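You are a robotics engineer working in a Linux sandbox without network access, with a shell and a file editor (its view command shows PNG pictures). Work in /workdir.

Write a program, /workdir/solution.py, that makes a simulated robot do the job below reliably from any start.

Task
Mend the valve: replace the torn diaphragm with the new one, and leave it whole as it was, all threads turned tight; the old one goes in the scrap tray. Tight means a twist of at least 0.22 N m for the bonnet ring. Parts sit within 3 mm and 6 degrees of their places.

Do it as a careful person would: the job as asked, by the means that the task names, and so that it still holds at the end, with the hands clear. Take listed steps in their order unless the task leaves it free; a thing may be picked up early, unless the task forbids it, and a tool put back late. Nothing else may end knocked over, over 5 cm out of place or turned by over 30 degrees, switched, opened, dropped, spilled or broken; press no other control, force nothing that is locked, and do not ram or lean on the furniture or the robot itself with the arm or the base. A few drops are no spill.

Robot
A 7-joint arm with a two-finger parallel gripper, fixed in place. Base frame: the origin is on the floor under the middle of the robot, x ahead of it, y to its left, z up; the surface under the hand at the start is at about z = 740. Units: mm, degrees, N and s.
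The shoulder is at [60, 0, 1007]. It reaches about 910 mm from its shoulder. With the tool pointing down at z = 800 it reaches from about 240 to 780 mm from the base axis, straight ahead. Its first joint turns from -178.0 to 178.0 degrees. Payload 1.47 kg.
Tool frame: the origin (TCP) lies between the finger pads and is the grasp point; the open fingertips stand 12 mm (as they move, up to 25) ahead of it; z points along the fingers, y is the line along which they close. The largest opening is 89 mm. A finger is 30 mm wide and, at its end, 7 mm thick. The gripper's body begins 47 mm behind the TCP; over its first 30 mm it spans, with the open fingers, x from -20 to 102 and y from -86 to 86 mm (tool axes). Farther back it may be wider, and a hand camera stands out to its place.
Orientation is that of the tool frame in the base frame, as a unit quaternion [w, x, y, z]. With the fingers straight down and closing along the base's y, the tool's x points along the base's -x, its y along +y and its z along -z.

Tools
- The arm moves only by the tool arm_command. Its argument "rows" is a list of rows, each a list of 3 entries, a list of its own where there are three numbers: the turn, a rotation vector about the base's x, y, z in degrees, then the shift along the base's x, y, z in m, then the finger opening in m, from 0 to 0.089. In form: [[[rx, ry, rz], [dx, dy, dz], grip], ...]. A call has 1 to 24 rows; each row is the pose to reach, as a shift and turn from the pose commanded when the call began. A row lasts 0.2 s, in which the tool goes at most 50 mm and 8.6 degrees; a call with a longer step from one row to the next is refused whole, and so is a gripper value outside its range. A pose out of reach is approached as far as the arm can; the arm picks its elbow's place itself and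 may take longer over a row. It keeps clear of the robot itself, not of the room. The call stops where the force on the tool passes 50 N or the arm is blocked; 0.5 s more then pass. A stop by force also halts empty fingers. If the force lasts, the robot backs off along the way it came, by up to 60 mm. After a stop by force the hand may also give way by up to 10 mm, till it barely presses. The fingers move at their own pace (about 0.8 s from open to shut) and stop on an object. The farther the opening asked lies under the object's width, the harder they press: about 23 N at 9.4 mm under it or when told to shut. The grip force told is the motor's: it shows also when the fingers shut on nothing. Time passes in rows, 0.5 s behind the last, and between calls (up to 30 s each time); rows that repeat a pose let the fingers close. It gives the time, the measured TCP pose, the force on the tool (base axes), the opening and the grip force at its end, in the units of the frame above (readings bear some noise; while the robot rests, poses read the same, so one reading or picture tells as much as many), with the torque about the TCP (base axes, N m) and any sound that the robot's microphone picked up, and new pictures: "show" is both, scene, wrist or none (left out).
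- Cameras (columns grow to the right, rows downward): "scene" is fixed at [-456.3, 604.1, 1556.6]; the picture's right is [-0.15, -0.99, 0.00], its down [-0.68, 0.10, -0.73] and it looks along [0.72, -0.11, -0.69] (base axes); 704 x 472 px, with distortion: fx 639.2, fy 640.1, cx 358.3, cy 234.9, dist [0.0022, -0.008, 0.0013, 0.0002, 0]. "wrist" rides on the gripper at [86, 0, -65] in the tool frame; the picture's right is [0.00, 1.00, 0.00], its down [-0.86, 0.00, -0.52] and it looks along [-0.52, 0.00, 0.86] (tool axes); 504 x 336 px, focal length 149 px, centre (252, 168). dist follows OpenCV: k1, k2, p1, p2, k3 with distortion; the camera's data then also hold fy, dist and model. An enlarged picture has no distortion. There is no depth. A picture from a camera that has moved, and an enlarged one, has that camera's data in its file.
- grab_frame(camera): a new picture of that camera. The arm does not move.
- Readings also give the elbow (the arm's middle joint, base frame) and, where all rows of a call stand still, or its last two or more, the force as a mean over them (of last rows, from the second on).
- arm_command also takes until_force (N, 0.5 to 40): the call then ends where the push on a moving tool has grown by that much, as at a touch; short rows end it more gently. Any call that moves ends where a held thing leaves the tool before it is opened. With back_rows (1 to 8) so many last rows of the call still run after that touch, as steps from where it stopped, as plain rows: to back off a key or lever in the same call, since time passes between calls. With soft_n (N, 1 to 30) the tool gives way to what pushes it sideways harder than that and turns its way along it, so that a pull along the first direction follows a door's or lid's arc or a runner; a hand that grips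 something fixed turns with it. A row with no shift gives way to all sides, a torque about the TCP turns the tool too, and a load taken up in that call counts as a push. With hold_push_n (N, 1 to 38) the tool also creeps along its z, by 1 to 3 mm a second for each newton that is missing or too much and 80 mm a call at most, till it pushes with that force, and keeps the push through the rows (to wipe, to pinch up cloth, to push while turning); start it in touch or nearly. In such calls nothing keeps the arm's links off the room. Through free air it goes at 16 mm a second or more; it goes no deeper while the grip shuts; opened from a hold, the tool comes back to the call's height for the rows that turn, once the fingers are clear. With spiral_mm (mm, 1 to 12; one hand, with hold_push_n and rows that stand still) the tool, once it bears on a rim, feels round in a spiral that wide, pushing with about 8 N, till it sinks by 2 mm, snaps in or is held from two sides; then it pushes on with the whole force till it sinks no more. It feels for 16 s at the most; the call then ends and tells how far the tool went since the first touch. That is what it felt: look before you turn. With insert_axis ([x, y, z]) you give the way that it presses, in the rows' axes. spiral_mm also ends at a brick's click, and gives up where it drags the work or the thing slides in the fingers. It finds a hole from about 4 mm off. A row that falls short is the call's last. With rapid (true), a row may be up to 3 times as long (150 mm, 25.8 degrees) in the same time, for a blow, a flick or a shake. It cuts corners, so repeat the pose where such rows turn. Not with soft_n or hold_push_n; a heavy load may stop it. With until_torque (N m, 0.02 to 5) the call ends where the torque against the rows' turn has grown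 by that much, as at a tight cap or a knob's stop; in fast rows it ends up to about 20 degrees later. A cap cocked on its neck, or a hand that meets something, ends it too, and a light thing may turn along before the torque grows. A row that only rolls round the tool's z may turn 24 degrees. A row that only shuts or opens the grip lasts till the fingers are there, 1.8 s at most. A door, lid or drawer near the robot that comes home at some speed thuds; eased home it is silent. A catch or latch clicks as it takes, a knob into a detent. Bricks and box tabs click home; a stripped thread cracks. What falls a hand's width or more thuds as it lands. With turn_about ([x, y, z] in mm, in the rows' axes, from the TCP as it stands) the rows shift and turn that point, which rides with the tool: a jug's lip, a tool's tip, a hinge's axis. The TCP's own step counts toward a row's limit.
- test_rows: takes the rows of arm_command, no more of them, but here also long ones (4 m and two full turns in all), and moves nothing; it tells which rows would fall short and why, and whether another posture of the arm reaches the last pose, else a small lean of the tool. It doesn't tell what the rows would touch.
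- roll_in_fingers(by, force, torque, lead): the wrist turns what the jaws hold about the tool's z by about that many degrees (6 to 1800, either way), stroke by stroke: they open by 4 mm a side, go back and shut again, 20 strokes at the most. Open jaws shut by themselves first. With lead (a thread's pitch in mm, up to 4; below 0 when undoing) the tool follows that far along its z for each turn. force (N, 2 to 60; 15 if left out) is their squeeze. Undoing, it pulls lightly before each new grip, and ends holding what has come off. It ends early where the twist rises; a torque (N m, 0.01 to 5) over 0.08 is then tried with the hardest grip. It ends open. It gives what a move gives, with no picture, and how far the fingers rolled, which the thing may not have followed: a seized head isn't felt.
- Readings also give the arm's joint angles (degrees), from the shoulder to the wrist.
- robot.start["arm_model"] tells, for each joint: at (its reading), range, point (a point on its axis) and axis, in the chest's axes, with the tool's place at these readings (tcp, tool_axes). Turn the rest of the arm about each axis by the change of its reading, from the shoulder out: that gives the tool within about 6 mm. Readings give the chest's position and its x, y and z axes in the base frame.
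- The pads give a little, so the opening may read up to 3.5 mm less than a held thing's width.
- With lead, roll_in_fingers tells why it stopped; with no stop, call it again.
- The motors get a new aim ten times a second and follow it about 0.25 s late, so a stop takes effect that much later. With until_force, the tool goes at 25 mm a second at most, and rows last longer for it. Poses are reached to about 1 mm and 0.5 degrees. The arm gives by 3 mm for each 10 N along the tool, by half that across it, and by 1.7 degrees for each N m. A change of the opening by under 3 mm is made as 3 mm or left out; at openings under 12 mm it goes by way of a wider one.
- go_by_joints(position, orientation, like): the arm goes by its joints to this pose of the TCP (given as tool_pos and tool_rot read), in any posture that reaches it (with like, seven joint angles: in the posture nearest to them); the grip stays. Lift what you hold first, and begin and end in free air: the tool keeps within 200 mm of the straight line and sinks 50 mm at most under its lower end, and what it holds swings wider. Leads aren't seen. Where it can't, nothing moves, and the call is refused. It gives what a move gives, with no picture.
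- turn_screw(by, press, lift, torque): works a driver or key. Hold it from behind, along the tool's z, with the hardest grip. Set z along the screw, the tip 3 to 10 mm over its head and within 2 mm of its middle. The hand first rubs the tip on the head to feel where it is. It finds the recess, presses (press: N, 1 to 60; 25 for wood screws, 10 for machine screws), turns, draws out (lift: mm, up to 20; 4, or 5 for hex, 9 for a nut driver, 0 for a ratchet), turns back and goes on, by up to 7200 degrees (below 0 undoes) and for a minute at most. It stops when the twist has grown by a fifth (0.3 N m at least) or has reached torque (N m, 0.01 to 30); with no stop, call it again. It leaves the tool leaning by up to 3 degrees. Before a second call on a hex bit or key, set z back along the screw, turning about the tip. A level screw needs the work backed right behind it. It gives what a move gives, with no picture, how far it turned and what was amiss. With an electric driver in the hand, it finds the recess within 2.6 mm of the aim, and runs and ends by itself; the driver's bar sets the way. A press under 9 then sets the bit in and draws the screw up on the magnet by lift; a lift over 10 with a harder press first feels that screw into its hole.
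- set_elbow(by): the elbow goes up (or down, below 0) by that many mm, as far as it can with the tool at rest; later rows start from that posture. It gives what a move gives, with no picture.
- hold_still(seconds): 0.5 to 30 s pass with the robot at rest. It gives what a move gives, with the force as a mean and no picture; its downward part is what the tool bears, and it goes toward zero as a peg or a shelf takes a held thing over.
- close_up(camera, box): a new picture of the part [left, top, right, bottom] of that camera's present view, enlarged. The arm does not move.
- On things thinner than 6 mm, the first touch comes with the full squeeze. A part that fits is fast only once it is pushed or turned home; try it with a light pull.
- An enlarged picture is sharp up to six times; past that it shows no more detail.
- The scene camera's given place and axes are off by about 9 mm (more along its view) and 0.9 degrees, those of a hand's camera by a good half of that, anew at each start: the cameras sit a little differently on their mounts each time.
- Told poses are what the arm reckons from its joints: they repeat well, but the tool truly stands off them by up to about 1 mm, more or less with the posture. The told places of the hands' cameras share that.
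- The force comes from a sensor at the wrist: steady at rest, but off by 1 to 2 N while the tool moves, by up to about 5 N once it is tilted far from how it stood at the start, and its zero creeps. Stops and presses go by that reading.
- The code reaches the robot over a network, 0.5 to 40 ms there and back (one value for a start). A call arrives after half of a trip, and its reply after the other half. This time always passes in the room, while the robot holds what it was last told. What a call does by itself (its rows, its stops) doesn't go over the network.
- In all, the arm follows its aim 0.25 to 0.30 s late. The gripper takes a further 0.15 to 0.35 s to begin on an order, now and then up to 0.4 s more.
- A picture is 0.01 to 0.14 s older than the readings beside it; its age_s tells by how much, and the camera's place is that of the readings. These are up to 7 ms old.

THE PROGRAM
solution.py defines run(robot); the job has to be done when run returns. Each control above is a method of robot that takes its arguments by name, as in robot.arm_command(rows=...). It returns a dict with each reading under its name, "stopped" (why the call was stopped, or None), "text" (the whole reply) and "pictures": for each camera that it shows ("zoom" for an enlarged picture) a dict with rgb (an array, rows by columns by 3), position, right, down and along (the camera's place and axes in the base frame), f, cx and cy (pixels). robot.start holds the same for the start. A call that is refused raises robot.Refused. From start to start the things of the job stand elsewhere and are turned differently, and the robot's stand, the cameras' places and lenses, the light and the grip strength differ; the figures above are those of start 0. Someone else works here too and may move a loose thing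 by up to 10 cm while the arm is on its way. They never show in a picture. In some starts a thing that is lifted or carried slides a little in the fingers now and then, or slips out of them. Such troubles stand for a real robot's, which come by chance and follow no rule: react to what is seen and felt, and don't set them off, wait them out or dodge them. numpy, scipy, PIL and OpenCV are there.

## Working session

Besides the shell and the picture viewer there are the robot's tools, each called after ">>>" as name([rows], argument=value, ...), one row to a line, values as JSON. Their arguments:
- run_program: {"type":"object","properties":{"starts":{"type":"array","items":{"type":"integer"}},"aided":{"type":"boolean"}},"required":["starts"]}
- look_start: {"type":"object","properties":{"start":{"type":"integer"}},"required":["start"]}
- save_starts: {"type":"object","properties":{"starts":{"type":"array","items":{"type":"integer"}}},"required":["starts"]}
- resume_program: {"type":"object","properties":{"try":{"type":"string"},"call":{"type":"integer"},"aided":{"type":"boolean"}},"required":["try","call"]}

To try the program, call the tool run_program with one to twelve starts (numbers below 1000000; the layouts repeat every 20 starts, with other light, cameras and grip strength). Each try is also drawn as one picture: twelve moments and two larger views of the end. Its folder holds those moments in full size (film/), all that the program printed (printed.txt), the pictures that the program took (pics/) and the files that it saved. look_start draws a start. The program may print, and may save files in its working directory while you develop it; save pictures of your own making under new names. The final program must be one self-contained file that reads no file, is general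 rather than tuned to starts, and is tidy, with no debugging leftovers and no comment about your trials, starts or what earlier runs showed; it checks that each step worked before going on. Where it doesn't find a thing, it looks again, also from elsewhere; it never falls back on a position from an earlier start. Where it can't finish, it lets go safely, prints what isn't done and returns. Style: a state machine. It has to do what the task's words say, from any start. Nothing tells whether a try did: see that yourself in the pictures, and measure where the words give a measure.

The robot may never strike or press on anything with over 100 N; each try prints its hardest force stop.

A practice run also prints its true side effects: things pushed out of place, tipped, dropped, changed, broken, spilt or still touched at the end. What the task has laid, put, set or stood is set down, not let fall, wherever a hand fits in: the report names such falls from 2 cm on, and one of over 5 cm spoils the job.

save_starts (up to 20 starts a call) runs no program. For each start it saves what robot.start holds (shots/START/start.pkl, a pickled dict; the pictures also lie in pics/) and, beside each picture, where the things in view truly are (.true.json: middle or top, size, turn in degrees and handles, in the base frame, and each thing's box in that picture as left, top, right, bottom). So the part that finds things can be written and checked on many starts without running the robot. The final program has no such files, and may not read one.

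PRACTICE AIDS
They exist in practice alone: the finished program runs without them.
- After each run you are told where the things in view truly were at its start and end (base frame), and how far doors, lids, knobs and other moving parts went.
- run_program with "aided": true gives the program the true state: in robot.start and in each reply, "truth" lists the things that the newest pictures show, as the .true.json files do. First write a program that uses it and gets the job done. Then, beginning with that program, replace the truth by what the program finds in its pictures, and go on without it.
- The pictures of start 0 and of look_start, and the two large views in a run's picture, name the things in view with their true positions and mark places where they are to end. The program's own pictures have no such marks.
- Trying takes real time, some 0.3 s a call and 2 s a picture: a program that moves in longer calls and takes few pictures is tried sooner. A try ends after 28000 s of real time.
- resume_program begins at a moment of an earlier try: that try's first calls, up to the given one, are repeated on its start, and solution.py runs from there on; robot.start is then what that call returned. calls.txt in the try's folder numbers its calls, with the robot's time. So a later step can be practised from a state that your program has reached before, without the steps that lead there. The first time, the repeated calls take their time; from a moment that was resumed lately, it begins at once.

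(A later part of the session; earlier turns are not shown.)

View /workdir/runs/043_start320/film.png

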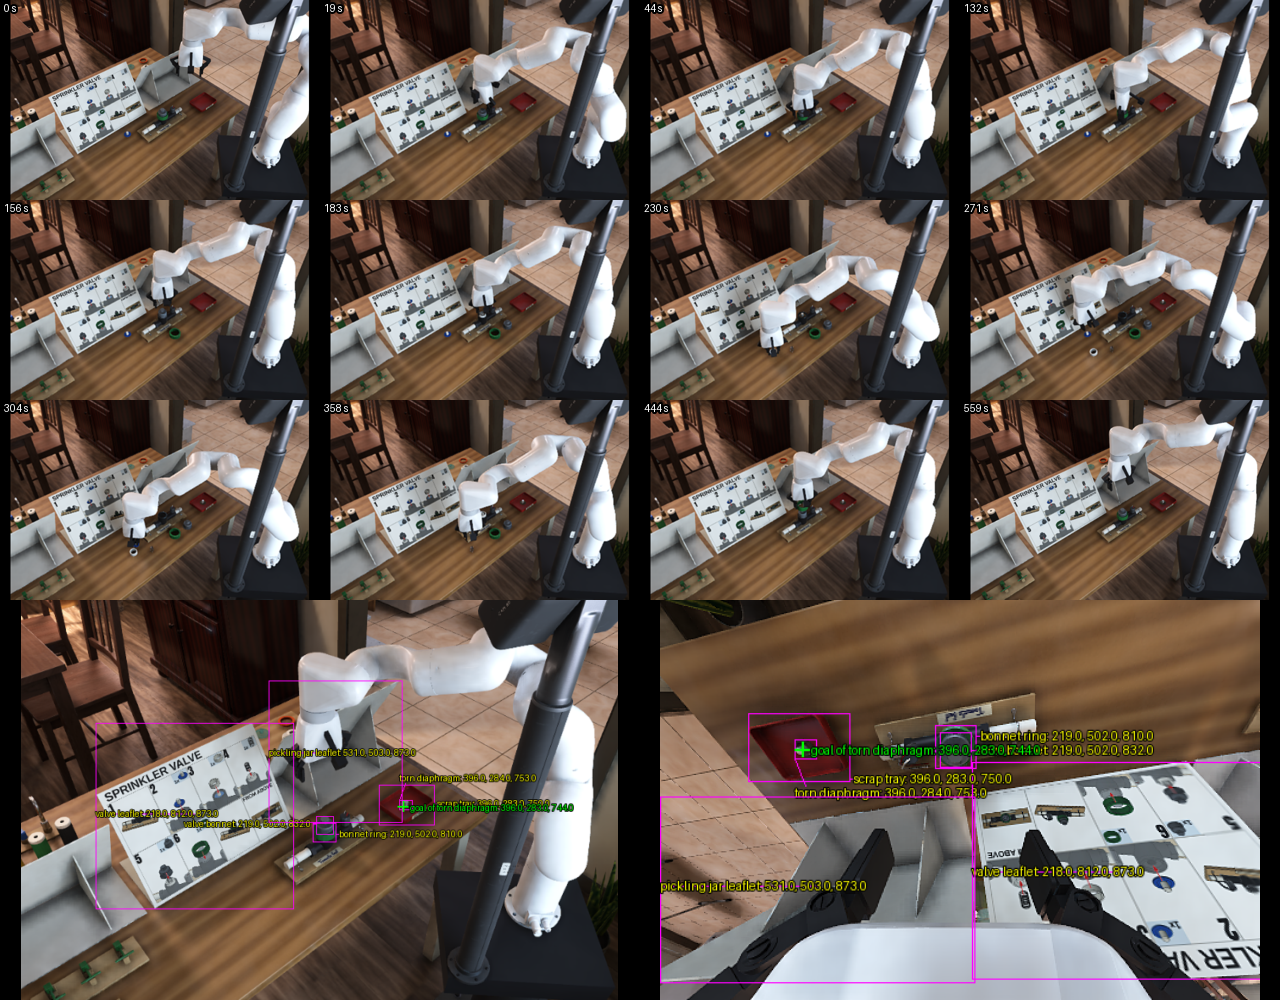

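View /workdir/runs/043_start323/film.png

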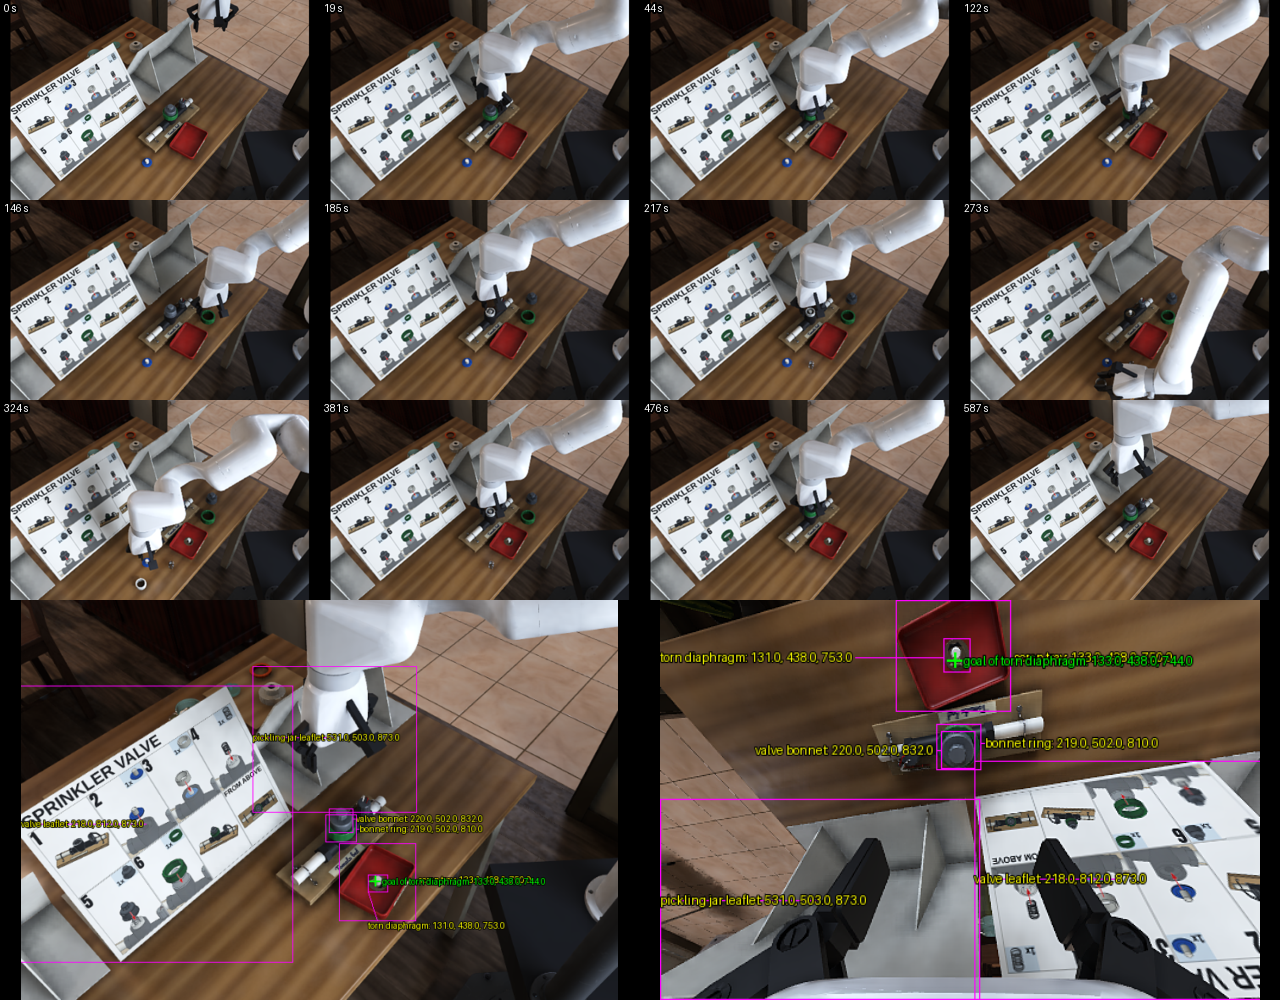

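```bash
cd /workdir && for d in runs/043_start*; do echo "== $d"; cat $d/printed.txt | tail -8; done
```

```text
== runs/043_start312
The bonnet ring bears a twist of 0.37 N m.
The valve is mended.
== runs/043_start313
The bonnet ring bears a twist of 0.34 N m.
The valve is mended.
== runs/043_start314
The bonnet ring bears a twist of 0.34 N m.
The valve is mended.
== runs/043_start315
The bonnet ring bears a twist of 0.34 N m.
The valve is mended.
== runs/043_start316
The bonnet ring bears a twist of 0.38 N m.
The valve is mended.
== runs/043_start317
The bonnet ring bears a twist of 0.39 N m.
The valve is mended.
== runs/043_start318
The bonnet ring bears a twist of 0.36 N m.
The valve is mended.
== runs/043_start319
The bonnet ring bears a twist of 0.44 N m.
The valve is mended.
== runs/043_start320
insert: stopped in row 4: the held thing left the tool; the commanded pose is now the measured one
The bonnet ring bears a twist of 0.42 N m.
The valve is mended.
== runs/043_start321
The bonnet ring bears a twist of 0.41 N m.
The valve is mended.
== runs/043_start322
The bonnet ring bears a twist of 0.33 N m.
The valve is mended.
== runs/043_start323
park: stopped in row 11: the held thing left the tool; the commanded pose is now the measured one
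The bonnet ring bears a twist of 0.33 N m.
The valve is mended.
```

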